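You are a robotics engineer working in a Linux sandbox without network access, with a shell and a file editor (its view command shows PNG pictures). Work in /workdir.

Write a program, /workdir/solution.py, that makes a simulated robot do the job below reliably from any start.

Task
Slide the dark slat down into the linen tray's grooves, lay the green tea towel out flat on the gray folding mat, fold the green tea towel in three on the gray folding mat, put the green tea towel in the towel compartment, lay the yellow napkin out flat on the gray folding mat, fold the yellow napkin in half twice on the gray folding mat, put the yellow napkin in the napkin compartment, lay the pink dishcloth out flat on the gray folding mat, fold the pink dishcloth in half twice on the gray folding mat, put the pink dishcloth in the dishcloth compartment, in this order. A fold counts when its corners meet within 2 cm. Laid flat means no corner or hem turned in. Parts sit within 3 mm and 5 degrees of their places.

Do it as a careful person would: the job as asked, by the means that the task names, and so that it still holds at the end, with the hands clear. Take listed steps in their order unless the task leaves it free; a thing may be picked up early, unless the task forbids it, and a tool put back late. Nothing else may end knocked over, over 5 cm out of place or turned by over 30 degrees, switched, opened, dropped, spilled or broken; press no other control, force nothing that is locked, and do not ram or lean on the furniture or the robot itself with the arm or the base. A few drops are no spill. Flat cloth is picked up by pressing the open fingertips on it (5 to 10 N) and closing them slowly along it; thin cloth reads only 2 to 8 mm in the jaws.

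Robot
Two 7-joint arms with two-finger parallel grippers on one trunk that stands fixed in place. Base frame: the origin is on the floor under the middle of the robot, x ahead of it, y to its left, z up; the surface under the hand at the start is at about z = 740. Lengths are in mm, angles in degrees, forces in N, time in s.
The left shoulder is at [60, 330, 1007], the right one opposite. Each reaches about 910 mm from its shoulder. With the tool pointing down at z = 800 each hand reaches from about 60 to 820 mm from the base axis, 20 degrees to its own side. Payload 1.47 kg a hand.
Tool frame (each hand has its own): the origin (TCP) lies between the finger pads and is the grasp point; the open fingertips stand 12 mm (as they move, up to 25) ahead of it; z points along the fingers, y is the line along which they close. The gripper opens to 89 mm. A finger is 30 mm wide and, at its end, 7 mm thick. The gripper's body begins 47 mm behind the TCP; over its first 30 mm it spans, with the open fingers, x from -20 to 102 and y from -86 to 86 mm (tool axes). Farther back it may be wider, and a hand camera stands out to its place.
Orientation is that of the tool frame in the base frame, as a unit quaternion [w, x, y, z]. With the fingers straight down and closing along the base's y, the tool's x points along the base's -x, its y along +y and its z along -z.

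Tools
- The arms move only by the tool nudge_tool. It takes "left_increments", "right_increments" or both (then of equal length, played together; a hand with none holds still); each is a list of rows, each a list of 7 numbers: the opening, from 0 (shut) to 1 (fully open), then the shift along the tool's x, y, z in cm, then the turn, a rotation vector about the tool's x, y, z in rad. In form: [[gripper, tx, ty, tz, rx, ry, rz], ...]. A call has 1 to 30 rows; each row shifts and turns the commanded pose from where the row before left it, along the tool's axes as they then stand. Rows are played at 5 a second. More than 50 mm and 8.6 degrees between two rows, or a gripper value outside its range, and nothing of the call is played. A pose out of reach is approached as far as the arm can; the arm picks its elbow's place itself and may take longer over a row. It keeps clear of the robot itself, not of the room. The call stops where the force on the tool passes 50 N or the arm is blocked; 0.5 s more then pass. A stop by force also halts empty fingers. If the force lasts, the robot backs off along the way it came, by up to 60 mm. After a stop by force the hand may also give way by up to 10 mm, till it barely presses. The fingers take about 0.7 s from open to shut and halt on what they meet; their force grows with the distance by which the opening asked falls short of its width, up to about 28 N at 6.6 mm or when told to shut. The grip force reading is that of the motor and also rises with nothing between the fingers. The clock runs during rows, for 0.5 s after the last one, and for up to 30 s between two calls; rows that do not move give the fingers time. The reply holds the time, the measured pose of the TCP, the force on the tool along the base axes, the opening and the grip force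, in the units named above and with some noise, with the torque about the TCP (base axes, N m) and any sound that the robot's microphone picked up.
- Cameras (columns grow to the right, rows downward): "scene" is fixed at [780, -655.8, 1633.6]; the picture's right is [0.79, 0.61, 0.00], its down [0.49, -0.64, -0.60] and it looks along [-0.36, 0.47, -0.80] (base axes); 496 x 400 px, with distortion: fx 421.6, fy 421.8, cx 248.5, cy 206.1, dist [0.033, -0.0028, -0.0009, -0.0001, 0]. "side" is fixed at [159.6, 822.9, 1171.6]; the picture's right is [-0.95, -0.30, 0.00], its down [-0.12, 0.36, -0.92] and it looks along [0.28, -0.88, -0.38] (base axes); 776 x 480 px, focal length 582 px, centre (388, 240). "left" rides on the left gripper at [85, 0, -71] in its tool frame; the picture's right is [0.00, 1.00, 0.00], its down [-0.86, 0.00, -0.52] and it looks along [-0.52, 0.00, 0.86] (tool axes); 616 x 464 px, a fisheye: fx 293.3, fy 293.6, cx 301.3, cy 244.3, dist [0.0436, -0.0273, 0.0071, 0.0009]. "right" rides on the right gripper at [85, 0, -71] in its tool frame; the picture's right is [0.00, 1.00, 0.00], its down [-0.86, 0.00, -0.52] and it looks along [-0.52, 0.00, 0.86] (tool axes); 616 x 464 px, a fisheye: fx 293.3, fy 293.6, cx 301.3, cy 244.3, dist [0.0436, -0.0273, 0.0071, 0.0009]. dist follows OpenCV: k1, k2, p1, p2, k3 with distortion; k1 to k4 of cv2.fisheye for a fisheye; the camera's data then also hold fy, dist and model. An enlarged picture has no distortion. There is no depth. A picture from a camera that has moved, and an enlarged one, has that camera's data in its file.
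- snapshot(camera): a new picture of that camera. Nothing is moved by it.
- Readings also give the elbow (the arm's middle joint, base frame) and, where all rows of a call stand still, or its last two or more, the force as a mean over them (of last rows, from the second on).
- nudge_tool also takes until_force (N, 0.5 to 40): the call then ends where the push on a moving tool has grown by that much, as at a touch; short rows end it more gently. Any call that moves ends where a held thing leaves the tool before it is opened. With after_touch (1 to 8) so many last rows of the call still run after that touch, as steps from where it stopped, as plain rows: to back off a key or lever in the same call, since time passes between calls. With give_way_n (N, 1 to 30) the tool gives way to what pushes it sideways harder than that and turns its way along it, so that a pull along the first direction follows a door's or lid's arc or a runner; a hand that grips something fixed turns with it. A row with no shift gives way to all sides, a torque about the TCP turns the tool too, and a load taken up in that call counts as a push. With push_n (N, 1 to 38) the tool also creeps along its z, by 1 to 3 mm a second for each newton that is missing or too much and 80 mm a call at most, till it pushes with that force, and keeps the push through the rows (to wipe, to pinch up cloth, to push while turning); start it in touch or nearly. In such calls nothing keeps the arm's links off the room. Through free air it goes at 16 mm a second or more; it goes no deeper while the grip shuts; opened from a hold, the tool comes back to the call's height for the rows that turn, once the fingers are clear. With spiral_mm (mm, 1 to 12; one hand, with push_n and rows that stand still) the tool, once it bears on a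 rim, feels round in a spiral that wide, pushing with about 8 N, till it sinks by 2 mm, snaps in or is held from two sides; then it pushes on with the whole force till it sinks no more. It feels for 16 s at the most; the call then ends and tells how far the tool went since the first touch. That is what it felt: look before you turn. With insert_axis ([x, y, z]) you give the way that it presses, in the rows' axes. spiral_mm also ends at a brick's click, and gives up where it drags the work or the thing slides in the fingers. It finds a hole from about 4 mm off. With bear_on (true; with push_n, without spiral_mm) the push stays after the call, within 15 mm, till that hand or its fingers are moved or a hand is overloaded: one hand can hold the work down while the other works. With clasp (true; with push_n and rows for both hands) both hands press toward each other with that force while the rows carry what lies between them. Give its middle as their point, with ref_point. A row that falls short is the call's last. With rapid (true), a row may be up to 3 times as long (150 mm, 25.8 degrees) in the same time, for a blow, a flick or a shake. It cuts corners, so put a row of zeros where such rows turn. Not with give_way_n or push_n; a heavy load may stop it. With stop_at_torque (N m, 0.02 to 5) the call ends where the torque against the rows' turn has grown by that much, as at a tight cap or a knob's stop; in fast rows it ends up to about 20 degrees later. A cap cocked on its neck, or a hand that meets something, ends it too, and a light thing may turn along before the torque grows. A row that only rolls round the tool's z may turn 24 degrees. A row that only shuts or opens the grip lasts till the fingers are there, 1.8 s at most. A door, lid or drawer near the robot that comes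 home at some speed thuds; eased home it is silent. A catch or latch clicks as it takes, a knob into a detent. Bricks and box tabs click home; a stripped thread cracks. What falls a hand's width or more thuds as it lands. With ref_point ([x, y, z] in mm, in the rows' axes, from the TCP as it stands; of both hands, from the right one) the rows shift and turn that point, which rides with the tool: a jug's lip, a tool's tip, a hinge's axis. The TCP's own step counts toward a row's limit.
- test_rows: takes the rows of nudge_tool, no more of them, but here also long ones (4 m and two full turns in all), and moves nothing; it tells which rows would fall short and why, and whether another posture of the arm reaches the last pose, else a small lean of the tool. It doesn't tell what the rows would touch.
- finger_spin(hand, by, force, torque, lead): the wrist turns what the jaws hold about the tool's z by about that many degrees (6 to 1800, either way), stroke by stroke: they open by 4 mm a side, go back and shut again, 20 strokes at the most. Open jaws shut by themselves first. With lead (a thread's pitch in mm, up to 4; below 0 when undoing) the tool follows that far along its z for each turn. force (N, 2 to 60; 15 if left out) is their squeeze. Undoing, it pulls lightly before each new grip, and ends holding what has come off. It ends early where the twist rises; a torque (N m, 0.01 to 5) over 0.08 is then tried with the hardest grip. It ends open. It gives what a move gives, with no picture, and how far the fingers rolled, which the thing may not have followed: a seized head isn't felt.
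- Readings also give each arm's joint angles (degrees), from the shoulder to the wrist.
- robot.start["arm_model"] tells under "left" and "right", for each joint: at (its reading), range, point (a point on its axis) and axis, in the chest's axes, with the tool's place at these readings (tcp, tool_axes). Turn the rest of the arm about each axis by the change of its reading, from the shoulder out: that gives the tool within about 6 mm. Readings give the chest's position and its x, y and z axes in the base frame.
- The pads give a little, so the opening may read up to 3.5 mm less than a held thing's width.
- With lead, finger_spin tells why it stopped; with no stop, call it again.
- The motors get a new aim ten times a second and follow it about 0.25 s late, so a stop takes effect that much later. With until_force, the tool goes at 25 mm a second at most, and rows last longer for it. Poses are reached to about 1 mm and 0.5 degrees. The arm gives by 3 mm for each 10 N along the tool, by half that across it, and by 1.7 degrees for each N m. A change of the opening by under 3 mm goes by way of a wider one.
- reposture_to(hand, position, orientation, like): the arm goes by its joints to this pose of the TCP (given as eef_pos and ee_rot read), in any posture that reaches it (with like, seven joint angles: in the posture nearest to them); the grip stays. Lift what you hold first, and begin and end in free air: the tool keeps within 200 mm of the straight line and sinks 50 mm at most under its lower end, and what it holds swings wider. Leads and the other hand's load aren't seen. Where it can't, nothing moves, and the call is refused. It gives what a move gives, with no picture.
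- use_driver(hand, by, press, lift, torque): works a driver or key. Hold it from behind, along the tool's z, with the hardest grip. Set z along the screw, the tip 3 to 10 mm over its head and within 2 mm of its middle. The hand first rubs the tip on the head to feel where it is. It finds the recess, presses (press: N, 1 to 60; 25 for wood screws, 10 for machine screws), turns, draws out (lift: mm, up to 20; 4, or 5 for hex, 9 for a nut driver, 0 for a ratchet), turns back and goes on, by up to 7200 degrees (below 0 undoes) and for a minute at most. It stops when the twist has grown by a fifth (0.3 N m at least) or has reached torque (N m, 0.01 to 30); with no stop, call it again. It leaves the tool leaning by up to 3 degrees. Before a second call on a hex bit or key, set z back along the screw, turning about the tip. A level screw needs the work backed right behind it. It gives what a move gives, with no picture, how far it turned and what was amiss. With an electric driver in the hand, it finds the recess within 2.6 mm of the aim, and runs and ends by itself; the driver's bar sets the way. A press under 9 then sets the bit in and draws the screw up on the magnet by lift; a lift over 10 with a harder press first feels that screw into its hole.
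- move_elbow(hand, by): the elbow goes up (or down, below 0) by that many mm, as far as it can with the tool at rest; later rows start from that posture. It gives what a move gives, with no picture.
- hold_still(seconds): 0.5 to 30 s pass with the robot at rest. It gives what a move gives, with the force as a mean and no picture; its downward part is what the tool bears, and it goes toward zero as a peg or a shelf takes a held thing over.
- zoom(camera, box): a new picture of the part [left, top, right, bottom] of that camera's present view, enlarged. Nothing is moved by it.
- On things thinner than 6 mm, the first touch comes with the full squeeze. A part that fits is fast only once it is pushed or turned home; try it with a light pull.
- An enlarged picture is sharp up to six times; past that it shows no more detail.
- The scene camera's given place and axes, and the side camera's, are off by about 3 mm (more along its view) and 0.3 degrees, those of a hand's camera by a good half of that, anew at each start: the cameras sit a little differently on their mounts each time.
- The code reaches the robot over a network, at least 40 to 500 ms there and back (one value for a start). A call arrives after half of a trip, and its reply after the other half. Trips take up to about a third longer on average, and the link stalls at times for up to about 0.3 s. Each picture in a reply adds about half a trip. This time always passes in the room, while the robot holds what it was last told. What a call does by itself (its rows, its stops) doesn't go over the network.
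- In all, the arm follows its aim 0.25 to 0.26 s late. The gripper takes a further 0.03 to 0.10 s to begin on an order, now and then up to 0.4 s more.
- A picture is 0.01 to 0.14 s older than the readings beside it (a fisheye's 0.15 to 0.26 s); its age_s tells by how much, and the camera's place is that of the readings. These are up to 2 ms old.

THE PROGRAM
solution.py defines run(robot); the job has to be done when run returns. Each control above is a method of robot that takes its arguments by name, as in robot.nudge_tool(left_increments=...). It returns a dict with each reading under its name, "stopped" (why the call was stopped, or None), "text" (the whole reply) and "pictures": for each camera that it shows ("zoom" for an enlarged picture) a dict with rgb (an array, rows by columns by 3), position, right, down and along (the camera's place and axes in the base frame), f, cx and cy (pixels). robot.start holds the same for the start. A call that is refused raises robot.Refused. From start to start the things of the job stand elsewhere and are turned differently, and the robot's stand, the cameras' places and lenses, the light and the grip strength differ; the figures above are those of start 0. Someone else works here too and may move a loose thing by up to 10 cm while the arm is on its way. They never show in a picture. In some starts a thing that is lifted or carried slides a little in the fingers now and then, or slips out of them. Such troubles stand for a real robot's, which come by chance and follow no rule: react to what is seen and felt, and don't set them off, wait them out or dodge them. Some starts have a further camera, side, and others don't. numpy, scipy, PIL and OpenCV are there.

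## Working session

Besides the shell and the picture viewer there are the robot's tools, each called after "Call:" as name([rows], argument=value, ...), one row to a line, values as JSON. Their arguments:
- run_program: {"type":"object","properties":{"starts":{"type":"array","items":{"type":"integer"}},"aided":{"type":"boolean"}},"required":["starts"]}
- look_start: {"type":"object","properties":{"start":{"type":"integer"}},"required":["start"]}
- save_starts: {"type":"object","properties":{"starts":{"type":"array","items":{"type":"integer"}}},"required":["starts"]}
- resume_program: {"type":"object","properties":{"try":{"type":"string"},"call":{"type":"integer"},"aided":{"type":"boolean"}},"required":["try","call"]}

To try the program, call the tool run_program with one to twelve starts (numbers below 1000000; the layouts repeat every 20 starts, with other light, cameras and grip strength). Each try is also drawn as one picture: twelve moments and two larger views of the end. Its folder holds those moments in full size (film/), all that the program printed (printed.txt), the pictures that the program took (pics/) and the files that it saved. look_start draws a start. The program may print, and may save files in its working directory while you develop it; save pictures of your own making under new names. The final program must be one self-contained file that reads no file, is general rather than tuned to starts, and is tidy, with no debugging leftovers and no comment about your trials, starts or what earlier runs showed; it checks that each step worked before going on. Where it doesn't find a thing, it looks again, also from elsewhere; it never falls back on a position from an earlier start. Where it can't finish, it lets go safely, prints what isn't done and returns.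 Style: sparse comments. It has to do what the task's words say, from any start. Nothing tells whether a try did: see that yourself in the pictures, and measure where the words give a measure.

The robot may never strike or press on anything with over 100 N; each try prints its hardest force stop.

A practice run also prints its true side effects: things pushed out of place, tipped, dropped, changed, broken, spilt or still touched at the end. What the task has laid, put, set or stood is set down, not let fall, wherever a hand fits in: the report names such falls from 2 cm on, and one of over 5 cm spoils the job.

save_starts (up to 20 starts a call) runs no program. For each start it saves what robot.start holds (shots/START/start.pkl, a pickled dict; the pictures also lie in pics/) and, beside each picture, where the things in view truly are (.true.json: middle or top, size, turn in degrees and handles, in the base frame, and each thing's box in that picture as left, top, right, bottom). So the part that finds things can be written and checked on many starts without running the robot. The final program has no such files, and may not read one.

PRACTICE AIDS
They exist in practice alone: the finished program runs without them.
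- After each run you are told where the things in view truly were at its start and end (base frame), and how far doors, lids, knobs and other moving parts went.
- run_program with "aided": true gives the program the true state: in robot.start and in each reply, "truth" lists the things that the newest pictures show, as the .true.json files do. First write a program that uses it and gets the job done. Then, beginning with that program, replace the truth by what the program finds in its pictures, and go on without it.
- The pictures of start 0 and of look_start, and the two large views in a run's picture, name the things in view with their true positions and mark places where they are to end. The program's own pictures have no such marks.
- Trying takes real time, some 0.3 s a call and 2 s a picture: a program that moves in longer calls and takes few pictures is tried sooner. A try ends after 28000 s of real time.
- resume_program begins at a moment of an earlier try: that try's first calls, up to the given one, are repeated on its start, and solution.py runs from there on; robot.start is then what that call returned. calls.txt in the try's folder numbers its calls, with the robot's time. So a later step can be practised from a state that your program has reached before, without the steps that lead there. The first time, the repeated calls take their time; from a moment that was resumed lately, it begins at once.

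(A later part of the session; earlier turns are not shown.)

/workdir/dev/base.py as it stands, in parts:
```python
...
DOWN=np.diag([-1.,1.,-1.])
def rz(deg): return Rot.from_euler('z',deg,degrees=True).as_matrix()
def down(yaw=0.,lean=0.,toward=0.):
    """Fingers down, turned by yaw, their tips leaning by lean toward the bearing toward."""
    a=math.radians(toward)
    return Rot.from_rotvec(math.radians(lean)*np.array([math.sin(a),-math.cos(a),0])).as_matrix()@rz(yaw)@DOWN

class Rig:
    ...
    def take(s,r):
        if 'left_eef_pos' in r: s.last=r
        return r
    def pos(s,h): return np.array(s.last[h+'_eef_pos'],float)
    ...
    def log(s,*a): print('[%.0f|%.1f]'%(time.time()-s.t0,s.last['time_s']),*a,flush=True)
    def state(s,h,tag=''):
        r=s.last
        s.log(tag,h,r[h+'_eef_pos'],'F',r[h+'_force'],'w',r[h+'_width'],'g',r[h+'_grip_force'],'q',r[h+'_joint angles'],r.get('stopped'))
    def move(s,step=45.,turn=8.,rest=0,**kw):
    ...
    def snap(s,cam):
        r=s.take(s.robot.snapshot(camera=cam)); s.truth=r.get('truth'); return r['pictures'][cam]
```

```bash
cd /workdir/runs/002_start0; ls -R . ; head -c 4000 printed.txt; cat calls.txt | cut -c1-200; cd pics; python3 -c "
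import cv2,glob,numpy as np
fs=sorted(glob.glob('*.png'));print(fs)
"
```

```text
.:
calls.txt
film
film.png
pics
printed.txt
solution.py

./film:
00_0s.png
01_0s.png
02_5s.png
03_5s.png
04_5s.png
05_11s.png
06_11s.png
07_16s.png
08_16s.png
09_16s.png
10_21s.png
11_21s.png

./pics:
000_left.json
000_left.png
000_right.json
000_right.png
000_scene.json
000_scene.png
000_side.json
000_side.png
002_left.json
002_left.png
003_right.json
003_right.png
004_zoom.json
004_zoom.png
007_left.json
007_left.png
008_right.json
008_right.png
010_left.json
010_left.png
015_right.json
015_right.png
[0|0.0] start ['stopped', 'text', 'time_s', 'left_eef_pos', 'left_ee_rot', 'left_force', 'left_moment', 'left_width', 'left_grip_force', 'left_joint angles', 'left_elbow', 'right_eef_pos', 'right_ee_rot', 'right_force', 'right_moment', 'right_width', 'right_grip_force', 'right_joint angles', 'right_elbow', 'chest position', 'chest axes', 'truth', 'pictures', 'arm_model']
[5|2.9] time_s: 2.9
left_eef_pos: [560.6, 38.3, 900.6]
left_ee_rot: [0.0, -0.001, 1.0, 0.0]
left_force: [0.0, 0.2, -0.1]
left_moment: [0.02, -0.01, 0.04]
left_width: 88.6
left_grip_force: 0.0
left_joint angles: [39.1, 24.6, -10.6, 95.9, 5.1, 59.9, -153.0]
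left_elbow: [194.1, 229.2, 1252.1]
right_eef_pos: [429.3, -440.4, 930.2]
right_ee_rot: [0.0, -0.001, 1.0, 0.0]
right_force: [-0.2, -0.9, 0.5]
right_moment: [0.01, -0.01, 0.01]
right_width: 89.0
right_grip_force: 0.1
right_joint angles: [65.6, -49.9, -68.7, 133.9, -47.3, 75.7, -158.4]
right_elbow: [19.0, -542.8, 1210.6]
left joints allow a turn about the tool's z of: [20.0, -360.0]
right joints allow a turn about the tool's z of: [360.0, -30.0]
chest position: [0.0, 0.0, 1007.0]
chest axes: [[1.0, 0.0, 0.0], [0.0, 1.0, 0.0], [0.0, 0.0, 1.0]] ['stopped', 'text', 'time_s', 'left_eef_pos', 'left_ee_rot', 'left_force', 'left_moment', 'left_width', 'left_grip_force', 'left_joint angles', 'left_elbow', 'right_eef_pos', 'right_ee_rot', 'right_force', 'right_moment', 'right_width', 'right_grip_force', 'right_joint angles', 'right_elbow', "left joints allow a turn about the tool's z of", "right joints allow a turn about the tool's z of", 'chest position', 'chest axes', 'truth', 'pictures'] []
[8|2.9] snap
[10|2.9] snap [{'name': 'dark slat', 'centre': [469.0, -489.0, 773.0], 'size': [8.0, 174.0, 50.0], 'yaw': -6.0, 'tilt': 0, 'foot_top_z': [748.0, 798.0]}, {'name': 'green tea towel', 'centre': [374.0, -418.0, 758.0], 'corners': [[307.0, -489.0, 752.0], [418.0, -513.0, 750.0], [426.0, -357.0, 758.0], [358.0, -313.0, 774.0]], 'top_z': 804.0}, {'name': 'gray folding mat', 'top': [401.0, -70.0, 743.0], 'size': [500.0, 290.0], 'yaw': -90.0}, {'name': 'towel compartment', 'top': [652.0, -314.0, 746.0], 'size': [326.0, 172.0], 'yaw': -90.0}, {'name': 'yellow napkin', 'centre': [387.0, 293.0, 759.0], 'corners': [[310.0, 293.0, 741.0], [351.0, 198.0, 754.0], [472.0, 328.0, 741.0], [400.0, 419.0, 744.0]], 'top_z': 792.0}, {'name': 'napkin compartment', 'top': [652.0, -53.0, 746.0], 'size':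 [172.0, 172.0], 'yaw': -90.0}, {'name': 'pink dishcloth', 'centre': [540.0, 346.0, 756.0], 'corners': [[517.0, 250.0, 756.0], [596.0, 293.0, 756.0], [603.0, 435.0, 743.0], [529.0, 435.0, 752.0]], 'top_z': 789.0}, {'name': 'dishcloth compartment', 'top': [652.0, 131.0, 746.0], 'size': [172.0, 172.0], 'yaw': -90.0}, {'name': 'slat stand', 'centre': [469.0, -489.0, 751.0], 'size': [50.0, 110.0, 22.0], 'yaw': -6.0, 'tilt': 0, 'foot_top_z': [740.0, 762.0]}, {'name': 'linen tray', 'centre': [652.0, -130.0, 761.0], 'size': [714.0, 192.0, 42.0], 'yaw': -90.0, 'tilt': 0, 'foot_top_z': [740.0, 782.0]}]
[13|2.9] zoom 2.28 times; it has an f, cx and cy of its own {'position': array([476.6,  38.7, 971.1]), 'right': array([0.    , 1.    , 0.0027]), 'down': array([ 0.8563, -0.0014,  0.5166]), 'along': array([ 0.5166,  0.0022, -0.8562]), 'f': 668.0, 'cx': 298.3, 'cy': 278.3, 'age_s': 0.172, 'rgb': (616, 616, 3)}
[16|5.0]  left [669.9, 40.4, 878.8] F [0.5, 0.7, -0.5] w 88.6 g 0.0 q [30.4, 47.6, -8.7, 62.1, 6.8, 70.9, -157.7] None
[16|5.0]  right [400.3, -410.1, 899.7] F [-0.7, 0.4, 0.8] w 89.0 g 0.0 q [61.9, -51.4, -66.7, 143.2, -49.2, 71.6, -153.6] None
[25|8.7]  left [411.1, 300.2, 899.0] F [-1.5, -0.6, 0.8] w 88.6 g 0.1 q [24.7, -18.5, -19.4, 146.6, -7.8, 51.3, -168.8] None
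[25|8.7]  right [401.6, -150.7, 774.0] F [-0.1, -0.4, 1.0] w 89.0 g 0.1 q [128.8, -30.9, -105.3, 142.8, -50.4, 40.1, -116.1] None
[31|10.8] time_s: 10.8
left_eef_pos: [411.1, 300.2, 899.1]
left_ee_rot: [0.0, -0.001, 1.0, 0.0]
left_force: [-0.2, 0.1, 0.6]
left_moment: [-0.04, 0.02, -0.03]1 2.9 s nudge_tool
2 3.1 s snapshot
3 3.3 s snapshot
4 3.5 s zoom
5 5.0 s nudge_tool
6 5.2 s snapshot
7 5.4 s snapshot
8 8.7 s nudge_tool
9 8.8 s snapshot
10 10.8 s nudge_tool
11 16.0 s nudge_tool
12 16.1 s snapshot
13 18.1 s nudge_tool
14 20.7 s hold_still
['000_left.png', '000_right.png', '000_scene.png', '000_side.png', '002_left.png', '003_right.png', '004_zoom.png', '007_left.png', '008_right.png', '010_left.png', '015_right.png']
```

View /workdir/runs/002_start0/film.png

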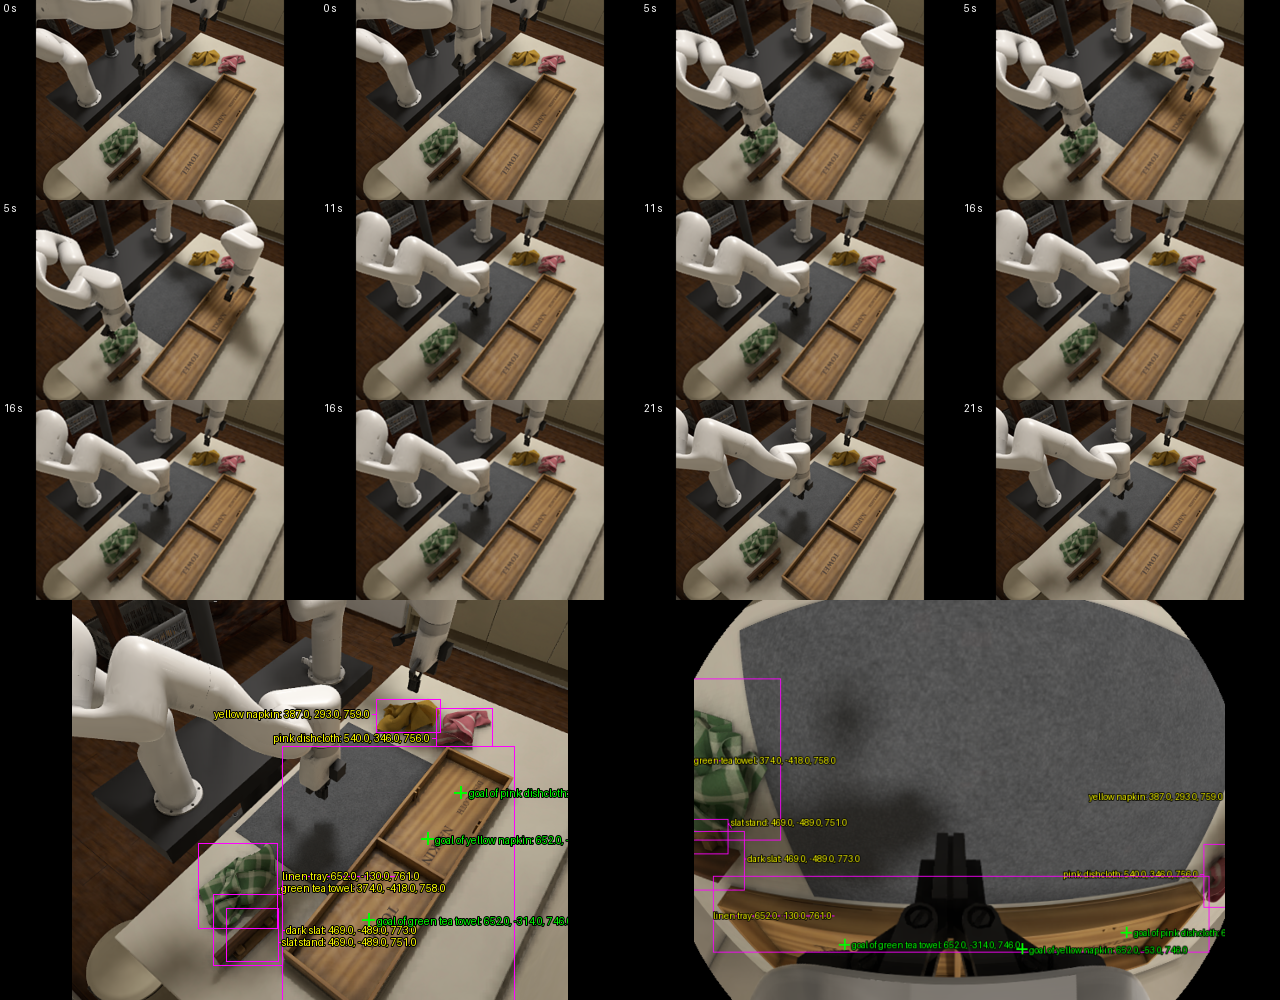

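```bash
cd /workdir/runs/002_start0/pics; python3 -c "
import cv2,glob,numpy as np
fs=['002_left.png', '003_right.png', '004_zoom.png', '007_left.png', '008_right.png', '010_left.png']
ims=[cv2.resize(cv2.imread(f),(770,580),interpolation=cv2.INTER_CUBIC) for f in fs]
cv2.imwrite('/tmp/o.png',np.vstack([np.hstack(ims[r*2:r*2+2]) for r in range(3)]))
"
```

```text
(no output)
```

View /tmp/o.png

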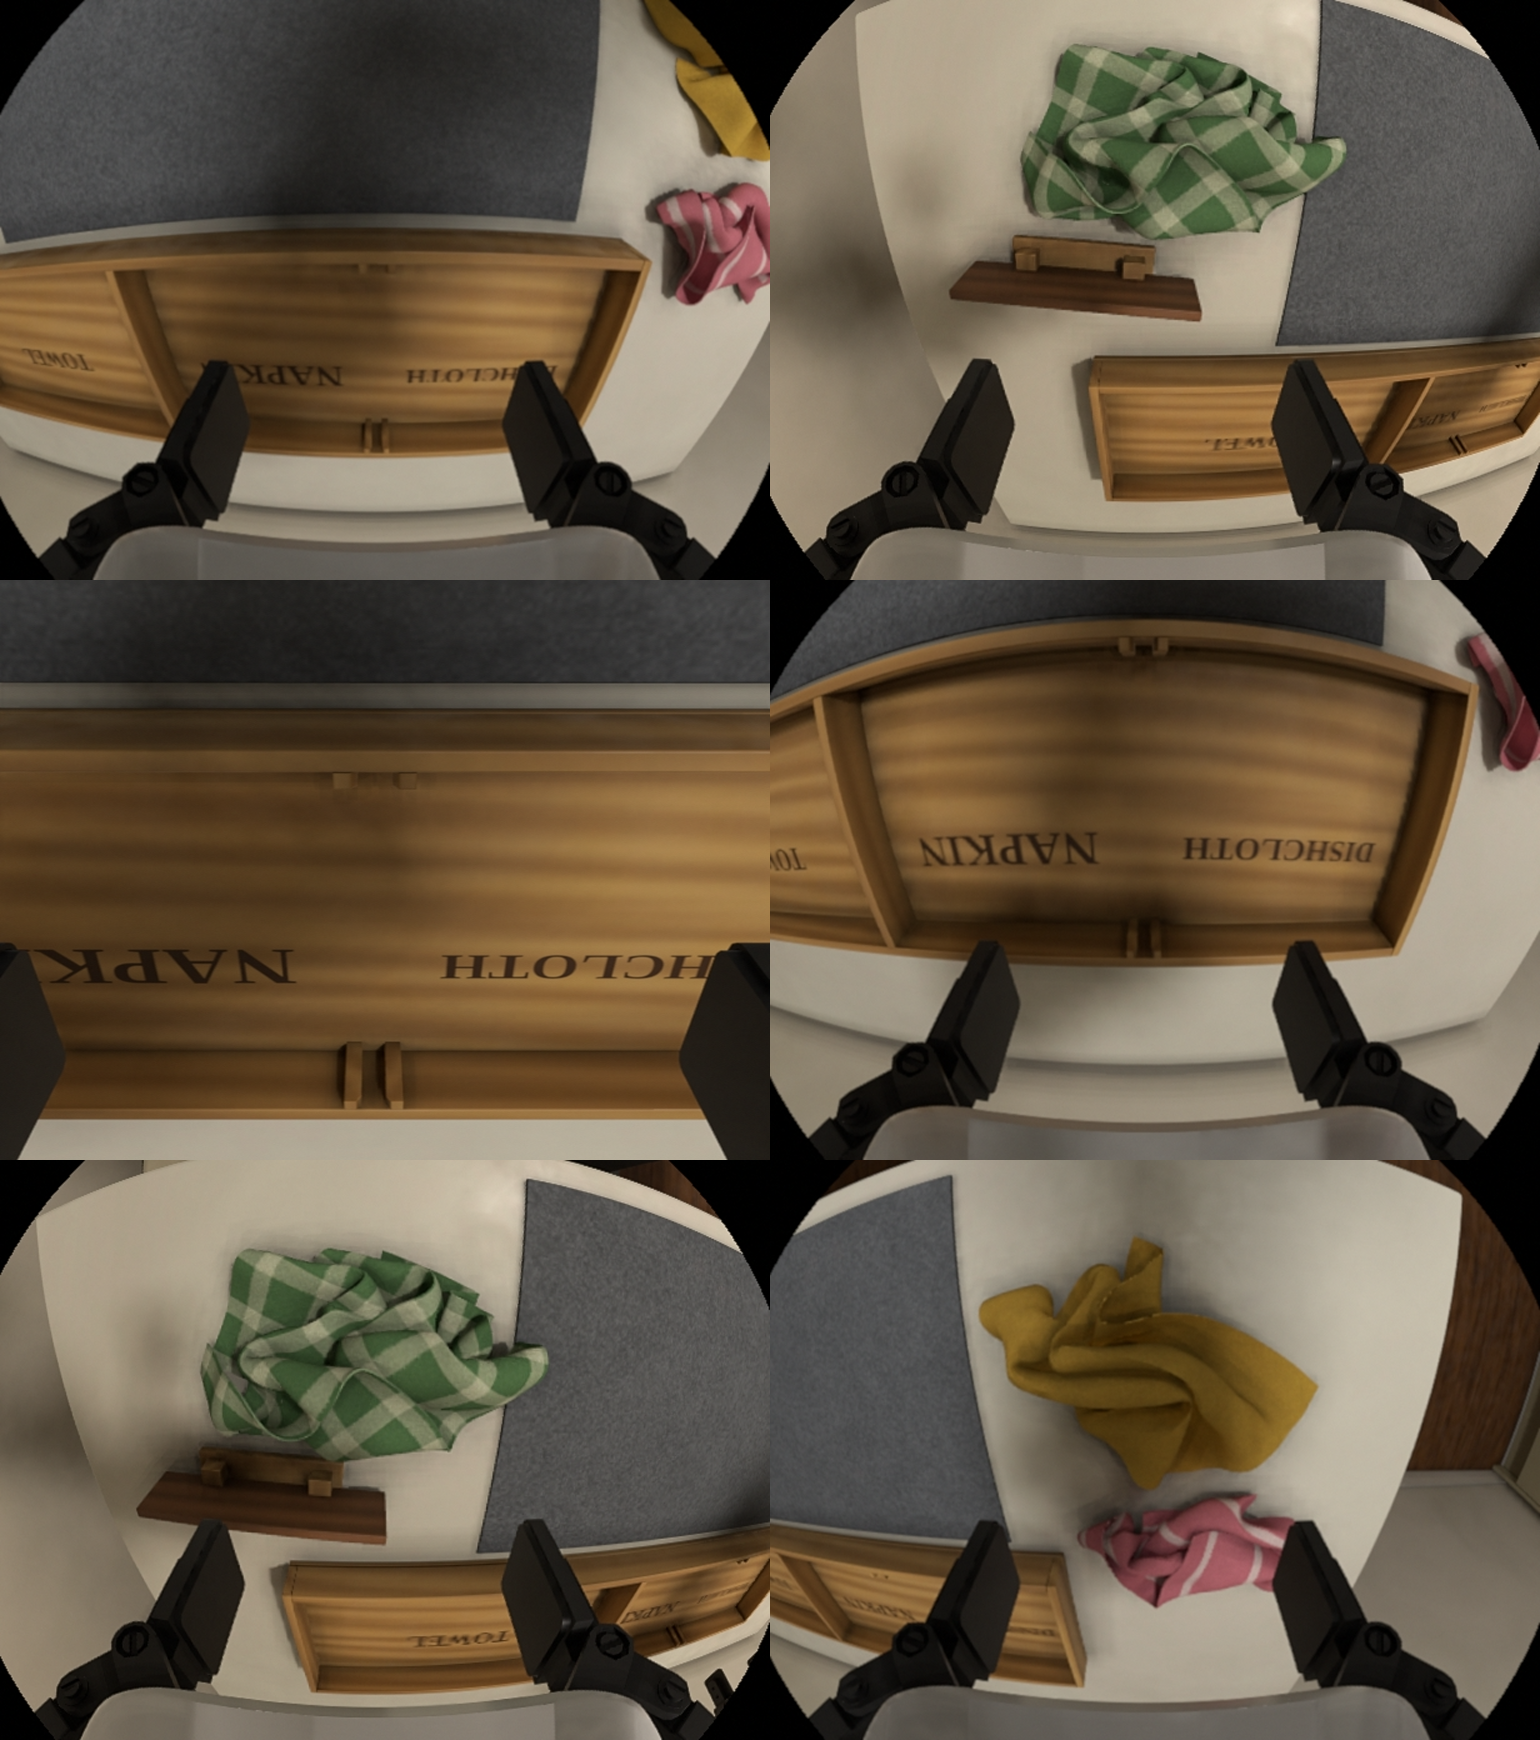

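```bash
cd /workdir; cat > dev/e2.py <<'E'
def corners(g,name,cam='scene'):
    g.snap(cam)
    for t in g.truth or []:
        if name in t['name'] and 'corners' in t:
            c=np.array(t['corners']); g.log(name,c.tolist(),t['top_z'],'sides',np.linalg.norm(c-np.roll(c,1,0),axis=1).round().tolist()); return c
def pinch(g,h,xy,yaw,w=45,ztab=740,force=7):
    g.move(**{h:[([xy[0],xy[1],ztab+90],down(yaw),w/89),([xy[0],xy[1],ztab+35],None)]})
    g.move(**{h:([xy[0],xy[1],ztab+10],None)},step=5,until_force=4); g.state(h,'touch')
    g.move(**{h:(None,None,0.,5)},push_n=force); g.state(h,'shut')
def run(robot):
    g=Rig(robot)
    pinch(g,'right',[322,-478],-35)
    g.snap('right')
    g.move(right=[([322,-478,900],None),([380,-350,1250],down(0)),([400,-150,1280],down(0))],left=([400,250,1000],down(-20,40,-90)),step=35)
    g.state('right','up')
    corners(g,'towel'); g.snap('side'); g.snap('left'); g.snap('right')
    g.move(right=[([400,-280,1220],None),([400,-260,1150],None),([400,0,900],None),([400,120,800],None),([400,200,790],None)],left=[([400,400,1000],down(0))],step=30)
    g.state('right','dragged')
    corners(g,'towel'); g.snap('side')
    g.move(right=[([400,200,772],None),(None,None,0.5,3),([400,200,900],None),([400,-50,1050],None,1.)])
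    corners(g,'towel','right'); g.snap('side')
E
cat dev/base.py dev/e2.py > solution.py
```

```text
(no output)
```

Call:
run_program(starts=[0], aided=true)

```text
start 0: the program ran to its end; ended at 31 s after 16 calls; force stops 0; side effects: none; picture: runs/003_start0/film.png
truly, at the start (base frame, mm): dark slat middle [469.0, -489.0, 773.0], turned -6.0 degrees; green tea towel middle [374.0, -418.0, 758.0]; gray folding mat top [401.0, -70.0, 743.0], turned -90.0 degrees; towel compartment top [652.0, -314.0, 746.0], turned -90.0 degrees; yellow napkin middle [387.0, 293.0, 759.0]; napkin compartment top [652.0, -53.0, 746.0], turned -90.0 degrees; pink dishcloth middle [540.0, 346.0, 756.0]; dishcloth compartment top [652.0, 131.0, 746.0], turned -90.0 degrees; linen tray middle [652.0, -130.0, 761.0], turned -90.0 degrees; slat stand middle [469.0, -489.0, 751.0], turned -6.0 degrees
truly, at the end (base frame, mm): dark slat middle [469.0, -489.0, 773.0], turned -6.0 degrees; green tea towel middle [408.0, 31.0, 753.0]; gray folding mat top [401.0, -70.0, 743.0], turned -90.0 degrees; towel compartment top [652.0, -314.0, 746.0], turned -90.0 degrees; yellow napkin middle [387.0, 294.0, 759.0]; napkin compartment top [652.0, -53.0, 746.0], turned -90.0 degrees; pink dishcloth middle [540.0, 346.0, 756.0]; dishcloth compartment top [652.0, 131.0, 746.0], turned -90.0 degrees; linen tray middle [652.0, -130.0, 761.0], turned -90.0 degrees
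[14|4.3] touch right [321.8, -478.6, 766.6] F [-0.5, -0.1, 0.8] w 45.1 g 0.3 q [48.6, -50.4, -89.7, 156.9, -71.7, 54.0, -125.4] stopped in row 4 (right hand): the force on the tool changed by as much as was asked; the commanded pose now lies on the row's line, as far along as the tool got
[66|11.8] shut right [322.7, -478.5, 767.8] F [0.8, -0.2, 7.3] w 8.3 g 4.0 q [48.4, -50.3, -89.4, 157.0, -71.7, 53.8, -125.6] None
[100|17.3] up right [404.4, -149.6, 1276.6] F [0.2, -0.5, -0.2] w 3.4 g 25.8 q [70.3, -2.9, -40.1, 65.7, -2.0, 116.6, -150.1] None
[103|17.3] towel [[351.0, -159.0, 900.0], [460.0, -174.0, 1243.0], [491.0, -110.0, 956.0], [386.0, -53.0, 1019.0]] 1267.0 sides [163.0, 360.0, 296.0, 135.0]
[155|25.7] dragged right [398.5, 198.8, 790.3] F [0.0, 0.7, 0.5] w 3.4 g 26.7 q [75.6, 45.2, -24.2, 85.3, 21.1, 54.3, -134.3] None
[158|25.7] towel [[374.0, 192.0, 769.0], [450.0, -178.0, 744.0], [495.0, -133.0, 757.0], [431.0, 198.0, 764.0]] 781.0 sides [58.0, 379.0, 65.0, 337.0]
[184|30.9] towel [[388.0, 210.0, 756.0], [451.0, -177.0, 744.0], [494.0, -131.0, 756.0], [468.0, 201.0, 752.0]] 773.0 sides [81.0, 392.0, 64.0, 333.0]
```

```bash
cd /workdir; cat > dev/mont.py <<'E'
import sys,glob,cv2,numpy as np,os
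def montage(fs,cols=3,w=600,out='/tmp/o.png'):
    ims=[]
    for f in fs:
        im=cv2.imread(f) if isinstance(f,str) else f
        h=int(w*0.76); s=min(w/im.shape[1],h/im.shape[0])
        im=cv2.resize(im,None,fx=s,fy=s,interpolation=cv2.INTER_AREA if s<1 else cv2.INTER_CUBIC)
        c=np.zeros((h,w,3),np.uint8); c[:im.shape[0],:im.shape[1]]=im[:h,:w]
        if isinstance(f,str): cv2.putText(c,os.path.basename(f)[:-4],(4,14),0,0.5,(0,255,255),1)
        ims.append(c)
    while len(ims)%cols: ims.append(np.zeros_like(ims[0]))
    cv2.imwrite(out,np.vstack([np.hstack(ims[i:i+cols]) for i in range(0,len(ims),cols)]))
if __name__=='__main__':
    cols,w=int(sys.argv[1]),int(sys.argv[2])
    montage([f for f in sys.argv[3:] if not os.path.basename(f).startswith('000_')],cols,w)
E
python3 dev/mont.py 3 560 runs/003_start0/pics/*.png
```

```text
(no output)
```

View /tmp/o.png

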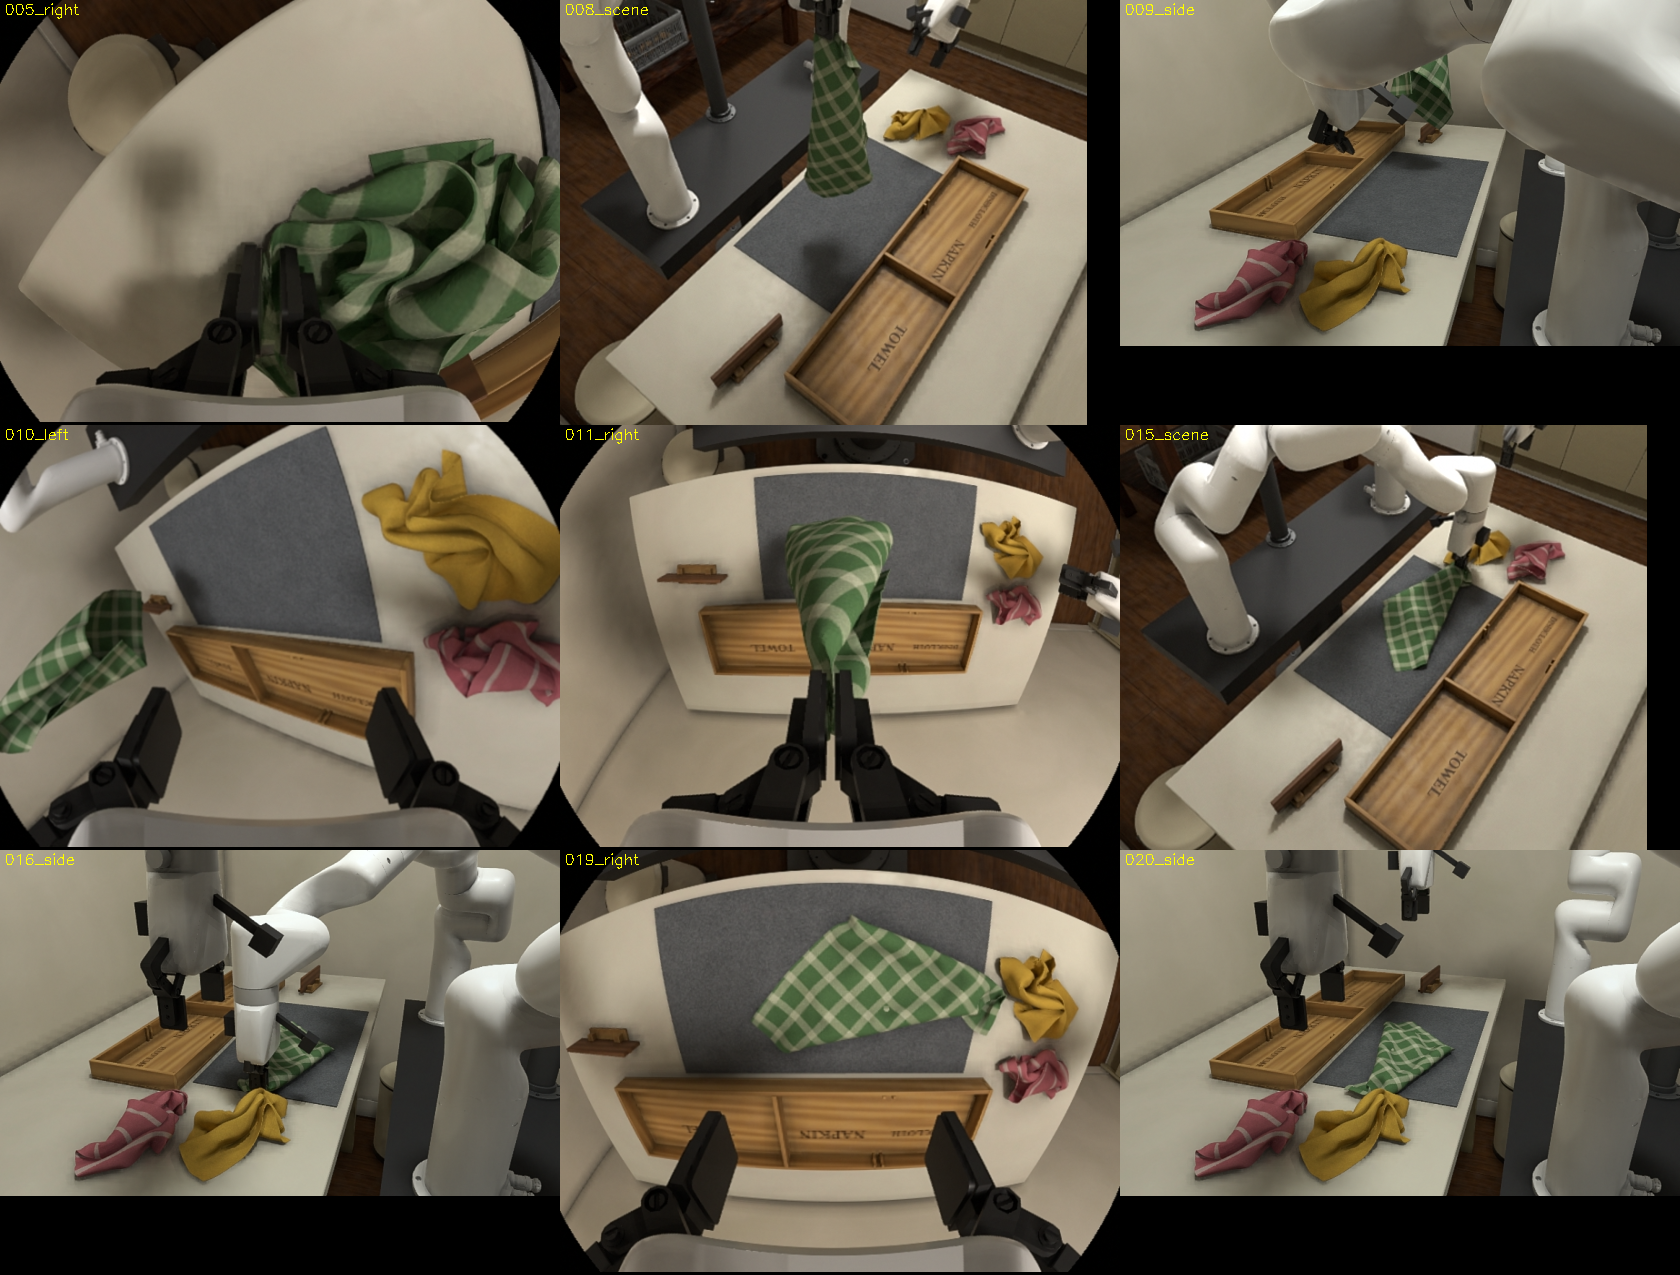

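```bash
cd /workdir; python3 - <<'E'
s=open('dev/base.py').read()
s=s.replace('''def rz(deg)''','''def tip(w): return math.sqrt(55**2-(w/2-9)**2)-29.94
def rz(deg)''')
s+='''    def spin(s,**kw):
        n=max(math.ceil(abs(a)/24) for a in kw.values())
        s.take(s.robot.nudge_tool(**{h+'_increments':[[s.grip[h],0,0,0,0,0,-math.radians(a)/n]]*n for h,a in kw.items()}))
def corners(g,name,cam='scene'):
    g.snap(cam)
    for t in g.truth or []:
        if name in t['name'] and 'corners' in t:
            c=np.array(t['corners']); g.log(name,c.tolist(),t['top_z'],'sides',np.linalg.norm(c-np.roll(c,1,0),axis=1).round().tolist(),'diag',np.linalg.norm(c[:2]-c[2:],axis=1).round()); return c
def thing(g,name):
    return [t for t in g.robot.start['truth'] if t['name']==name][0]
'''
open('dev/base.py','w').write(s)
E
cat > dev/e3.py <<'E'
def pinch(g,h,xy,yaw,w=45,ztab=740,press=2.):
    x,y=xy
    g.move(**{h:[([x,y,ztab+90],down(yaw),w/89),([x,y,ztab+32],None),([x,y,ztab+tip(w)+1-press],None,None,2)]},rest=1); g.state(h,'touch')
    z=g.pos(h)[2]
    g.move(**{h:[([x,y,z+1.5],None,18/89,2),([x,y,z+1.0],None,0,2)]},rest=1); g.state(h,'shut')
def cloth(g,name,xy,yaw,h0):
    g.spin(left=180,right=-180)
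    g.move(left=([xy[0],xy[1],950],down(yaw)),right=([400,-380,950],down(-270,55,90)))
    pinch(g,'left',xy,yaw)
    g.snap('left')
    g.move(left=[([xy[0],xy[1],900],None),([400,150,1130],down(180)),([400,-50,1160],down(180))],step=45)
    g.state('left','up'); g.state('right')
    corners(g,name,'right'); g.snap('left')
    g.spin(left=90)
    corners(g,name,'right'); g.snap('left')
    g.move(left=[([400,-200,745+h0+20],None),([400,-60,860],None),([400,100,790],None),([400,150,770],None)],right=[([400,-420,1000],down(-270,20,90)),([400,-200,1000],down(-270))],step=45)
    g.state('left','dragged')
    corners(g,name,'right'); g.snap('left')
def slat(g):
    t=thing(g,'dark slat'); x,y,_=t['centre']; a=t['yaw']
    R=down(a-90,15,a-90)
    g.move(right=[([x,y,900],R,0.4)],left=[([400,300,1000],None)]); g.state('right'); g.snap('right')
    g.move(right=[([x,y,796],R,0.4),(None,None,0.)],rest=1); g.state('right','grip')
    g.move(right=[([x,y,880],R),([600,-100,880],down(0,15,0)),([652,39,850],None)]); g.state('right','over')
    g.move(right=[([652,39,836],None)],rest=1); g.state('right','over')
    g.snap('right'); g.log([t for t in g.truth if 'slat' in t['name']])
    g.robot.zoom(camera='right',box=[230,30,380,180])
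    g.move(right=[([652,39,785],None)],step=5,until_force=8); g.state('right','in')
    g.snap('right'); g.log([t for t in g.truth if 'slat' in t['name']])
    for i in range(2):
        g.take(g.robot.nudge_tool(right_increments=[[0,0,0,0,0,0,0]]*2)); g.state('right','still')
    g.move(right=[(None,None,0.4),([640,39,900],None)]); g.snap('right'); g.log([t for t in g.truth if 'slat' in t['name']])
def run(robot):
    g=Rig(robot); g.log(time.time())
    x=thing(g,'dark slat')['centre'][0]
    if x==500: slat(g)
    elif x==499: cloth(g,'napkin',[399,394],270,350)
    else: cloth(g,'dish',[585,422],225,320)
    g.log(time.time())
E
cat dev/base.py dev/e3.py > solution.py
```

```text
(no output)
```

Call:
run_program(starts=[1,2,3], aided=true)

```text
start 1: the program ran to its end; ended at 23 s after 13 calls; force stops 0; side effects: none; picture: runs/004_start1/film.png
truly, at the start (base frame, mm): dark slat middle [500.0, -452.0, 773.0], turned 17.0 degrees; green tea towel middle [374.0, -418.0, 758.0]; gray folding mat top [401.0, -70.0, 743.0], turned -90.0 degrees; towel compartment top [652.0, -314.0, 746.0], turned -90.0 degrees; yellow napkin middle [387.0, 293.0, 759.0]; napkin compartment top [652.0, -53.0, 746.0], turned -90.0 degrees; pink dishcloth middle [540.0, 346.0, 756.0]; dishcloth compartment top [652.0, 131.0, 746.0], turned -90.0 degrees; linen tray middle [652.0, -130.0, 761.0], turned -90.0 degrees; slat stand middle [500.0, -452.0, 751.0], turned 17.0 degrees
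truly, at the end (base frame, mm): dark slat middle [612.0, -99.0, 773.0], turned 0.0 degrees; green tea towel middle [374.0, -418.0, 758.0]; gray folding mat top [401.0, -70.0, 743.0], turned -90.0 degrees; towel compartment top [652.0, -314.0, 746.0], turned -90.0 degrees; yellow napkin middle [387.0, 293.0, 759.0]; napkin compartment top [652.0, -53.0, 746.0], turned -90.0 degrees; pink dishcloth middle [540.0, 346.0, 756.0]; dishcloth compartment top [652.0, 131.0, 746.0], turned -90.0 degrees; linen tray middle [652.0, -130.0, 761.0], turned -90.0 degrees
[0|0.0] 1797870760.8682666
[3|3.0]  right [499.0, -452.7, 898.8] F [0.2, 0.8, -0.1] w 35.6 g 0.1 q [49.5, -3.3, -59.9, 132.9, -23.4, 44.3, -101.4] None
[9|6.3] grip right [501.8, -450.9, 795.3] F [0.9, 0.4, -0.3] w 8.1 g 27.9 q [41.3, 18.9, -51.4, 137.7, 2.1, 23.8, -116.3] None
[18|10.8] over right [648.0, 39.6, 851.3] F [-0.6, -0.5, -0.2] w 0.3 g 22.4 q [53.3, 45.3, -26.6, 79.4, 13.6, 46.8, -152.8] stopped in row 16 (right hand): the held thing left the tool; the commanded pose is now the measured one
[20|12.2] over right [651.8, 39.0, 836.2] F [0.5, -0.5, -0.7] w 0.3 g 22.4 q [52.4, 47.0, -25.8, 79.0, 13.9, 45.4, -152.9] None
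[22|12.2] [{'name': 'dark slat', 'centre': [612.0, -99.0, 773.0], 'size': [8.0, 174.0, 50.0], 'yaw': 0.0, 'tilt': 91, 'foot_top_z': [746.0, 800.0]}]
[30|16.6] in right [652.5, 38.4, 784.6] F [0.4, 0.4, 1.1] w 0.3 g 22.5 q [50.9, 51.5, -23.5, 79.7, 14.3, 40.0, -152.7] None
[32|16.6] [{'name': 'dark slat', 'centre': [612.0, -99.0, 773.0], 'size': [8.0, 174.0, 50.0], 'yaw': 0.0, 'tilt': 91, 'foot_top_z': [746.0, 800.0]}]
[34|18.7] still right [652.7, 38.4, 784.9] F [-0.4, -0.2, -0.1] w 0.3 g 22.7 q [50.9, 51.5, -23.5, 79.7, 14.3, 40.0, -152.7] None
[37|20.0] still right [652.7, 38.4, 784.9] F [0.3, 0.0, -0.2] w 0.3 g 22.5 q [50.9, 51.5, -23.5, 79.7, 14.3, 40.0, -152.7] None
[42|22.3] [{'name': 'dark slat', 'centre': [612.0, -99.0, 773.0], 'size': [8.0, 174.0, 50.0], 'yaw': 0.0, 'tilt': 91, 'foot_top_z': [746.0, 800.0]}]
[42|22.3] 1797870802.5822177

start 2: the program ran to its end; ended at 25 s after 14 calls; force stops 0; side effects: supper napkin is still touched; picture: runs/004_start2/film.png
truly, at the start (base frame, mm): dark slat middle [499.0, -445.0, 773.0], turned -2.0 degrees; green tea towel middle [374.0, -418.0, 758.0]; gray folding mat top [401.0, -70.0, 743.0], turned -90.0 degrees; towel compartment top [652.0, -314.0, 746.0], turned -90.0 degrees; yellow napkin middle [387.0, 293.0, 759.0]; napkin compartment top [652.0, -53.0, 746.0], turned -90.0 degrees; pink dishcloth middle [540.0, 346.0, 756.0]; dishcloth compartment top [652.0, 131.0, 746.0], turned -90.0 degrees; linen tray middle [652.0, -130.0, 761.0], turned -90.0 degrees; slat stand middle [499.0, -445.0, 751.0], turned -2.0 degrees
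truly, at the end (base frame, mm): dark slat middle [499.0, -445.0, 773.0], turned -2.0 degrees; green tea towel middle [374.0, -418.0, 758.0]; gray folding mat top [401.0, -70.0, 743.0], turned -90.0 degrees; towel compartment top [652.0, -314.0, 746.0], turned -90.0 degrees; yellow napkin middle [404.0, -208.0, 945.0]; napkin compartment top [652.0, -53.0, 746.0], turned -90.0 degrees; pink dishcloth middle [540.0, 346.0, 756.0]; dishcloth compartment top [652.0, 131.0, 746.0], turned -90.0 degrees; slat stand middle [499.0, -445.0, 751.0], turned -2.0 degrees; linen tray middle [652.0, -130.0, 761.0], turned -90.0 degrees
[0|0.0] 1797870762.084114
[13|7.7] touch left [399.0, 395.1, 764.5] F [-0.8, 0.7, 4.3] w 45.0 g 0.1 q [3.4, 2.5, -13.9, 155.1, 1.4, 22.1, 78.2] None
[42|15.3] shut left [399.2, 394.6, 766.1] F [-0.2, -0.5, 4.8] w 1.9 g 9.3 q [3.5, 2.3, -13.9, 154.9, 0.6, 22.7, 78.5] None
[71|20.2] up left [402.7, -51.7, 1158.3] F [0.7, -0.9, 0.0] w 1.9 g 10.2 q [39.9, 11.1, 9.8, 71.7, -1.9, 97.3, 49.5] None
[71|20.2]  right [400.4, -379.8, 949.0] F [0.3, -0.7, -0.2] w 88.9 g 0.0 q [-67.9, 0.1, 31.4, 129.8, 41.2, 90.3, 37.9] None
[85|20.2] napkin [[344.0, -131.0, 834.0], [399.0, -147.0, 879.0], [425.0, 13.0, 945.0], [356.0, -25.0, 915.0]] 1143.0 sides [134.0, 73.0, 175.0, 84.0] diag [199. 134.]
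[102|22.0] napkin [[361.0, -105.0, 913.0], [450.0, -139.0, 833.0], [483.0, -79.0, 878.0], [335.0, -23.0, 949.0]] 1144.0 sides [93.0, 124.0, 82.0, 173.0] diag [130. 200.]
[119|24.8] dragged left [400.9, -183.8, 1118.7] F [0.4, -0.4, 0.3] w 1.9 g 9.7 q [55.2, 47.3, 5.7, 21.2, -4.4, 111.6, 147.7] None
[122|24.8] napkin [[350.0, -213.0, 875.0], [414.0, -277.0, 791.0], [470.0, -240.0, 837.0], [356.0, -133.0, 913.0]] 1105.0 sides [89.0, 123.0, 81.0, 174.0] diag [129. 197.]
[124|24.8] 1797870886.5494568

start 3: the program ran to its end; ended at 29 s after 14 calls; force stops 0; side effects: supper cloth is still touched; picture: runs/004_start3/film.png
truly, at the start (base frame, mm): dark slat middle [469.0, -459.0, 773.0], turned 10.0 degrees; green tea towel middle [374.0, -418.0, 758.0]; gray folding mat top [401.0, -70.0, 743.0], turned -90.0 degrees; towel compartment top [652.0, -314.0, 746.0], turned -90.0 degrees; yellow napkin middle [387.0, 293.0, 759.0]; napkin compartment top [652.0, -53.0, 746.0], turned -90.0 degrees; pink dishcloth middle [540.0, 346.0, 756.0]; dishcloth compartment top [652.0, 131.0, 746.0], turned -90.0 degrees; linen tray middle [652.0, -130.0, 761.0], turned -90.0 degrees
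truly, at the end (base frame, mm): dark slat middle [469.0, -459.0, 773.0], turned 10.0 degrees; green tea towel middle [374.0, -418.0, 758.0]; gray folding mat top [401.0, -70.0, 743.0], turned -90.0 degrees; towel compartment top [652.0, -314.0, 746.0], turned -90.0 degrees; yellow napkin middle [387.0, 293.0, 759.0]; napkin compartment top [652.0, -53.0, 746.0], turned -90.0 degrees; pink dishcloth middle [399.0, 47.0, 755.0]; dishcloth compartment top [652.0, 131.0, 746.0], turned -90.0 degrees; linen tray middle [652.0, -130.0, 761.0], turned -90.0 degrees; slat stand middle [469.0, -459.0, 751.0], turned 10.0 degrees
[0|0.0] 1797870757.0299125
[13|8.2] touch left [585.3, 421.1, 765.3] F [-1.2, -0.7, 7.5] w 45.5 g 1.3 q [8.8, 30.6, -19.4, 113.6, 15.6, 38.0, 24.9] None
[48|15.8] shut left [586.8, 422.6, 767.0] F [-1.4, -0.6, 6.6] w 8.8 g 7.8 q [8.5, 30.4, -19.3, 113.5, 15.9, 38.0, 24.6] None
[81|20.4] up left [401.6, -51.5, 1157.8] F [-0.5, -0.4, -0.5] w 3.0 g 28.4 q [39.6, 10.9, 10.1, 72.1, -1.5, 97.3, 49.2] None
[81|20.4]  right [404.5, -380.7, 950.2] F [0.2, 0.0, -0.3] w 88.8 g 0.0 q [-0.6, 1.1, -35.7, 128.6, 41.5, 91.0, 37.7] None
[96|20.4] dish [[311.0, -26.0, 1058.0], [304.0, -52.0, 1021.0], [440.0, -63.0, 1092.0], [416.0, -11.0, 1041.0]] 1161.0 sides [107.0, 46.0, 154.0, 77.0] diag [138. 121.]
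[119|22.7] dish [[370.0, -28.0, 1052.0], [379.0, -144.0, 1059.0], [403.0, -151.0, 1034.0], [411.0, -12.0, 1095.0]] 1163.0 sides [62.0, 117.0, 35.0, 152.0] diag [129. 141.]
[157|27.8] dragged left [400.3, 151.3, 774.3] F [-1.3, -2.7, 5.4] w 3.0 g 27.6 q [34.3, 6.6, -6.5, 146.7, 3.0, 26.8, 114.8] None
[163|27.8] dish [[383.0, 159.0, 746.0], [386.0, -72.0, 749.0], [455.0, -56.0, 749.0], [401.0, 176.0, 756.0]] 783.0 sides [27.0, 231.0, 71.0, 238.0] diag [227. 249.]
[167|27.8] 1797870924.226985
```

```bash
cd /workdir; python3 dev/mont.py 4 480 runs/004_start2/pics/*.png runs/004_start3/pics/*.png runs/004_start1/pics/*right.png; cat runs/004_start2/calls.txt
```

```text
1 2.3 s nudge_tool
2 5.5 s nudge_tool
3 7.7 s nudge_tool
4 15.3 s nudge_tool
5 15.5 s snapshot
6 20.2 s nudge_tool
7 20.3 s snapshot
8 20.5 s snapshot
9 22.0 s nudge_tool
10 22.1 s snapshot
11 22.3 s snapshot
12 24.8 s nudge_tool
13 25.0 s snapshot
14 25.2 s snapshot
```

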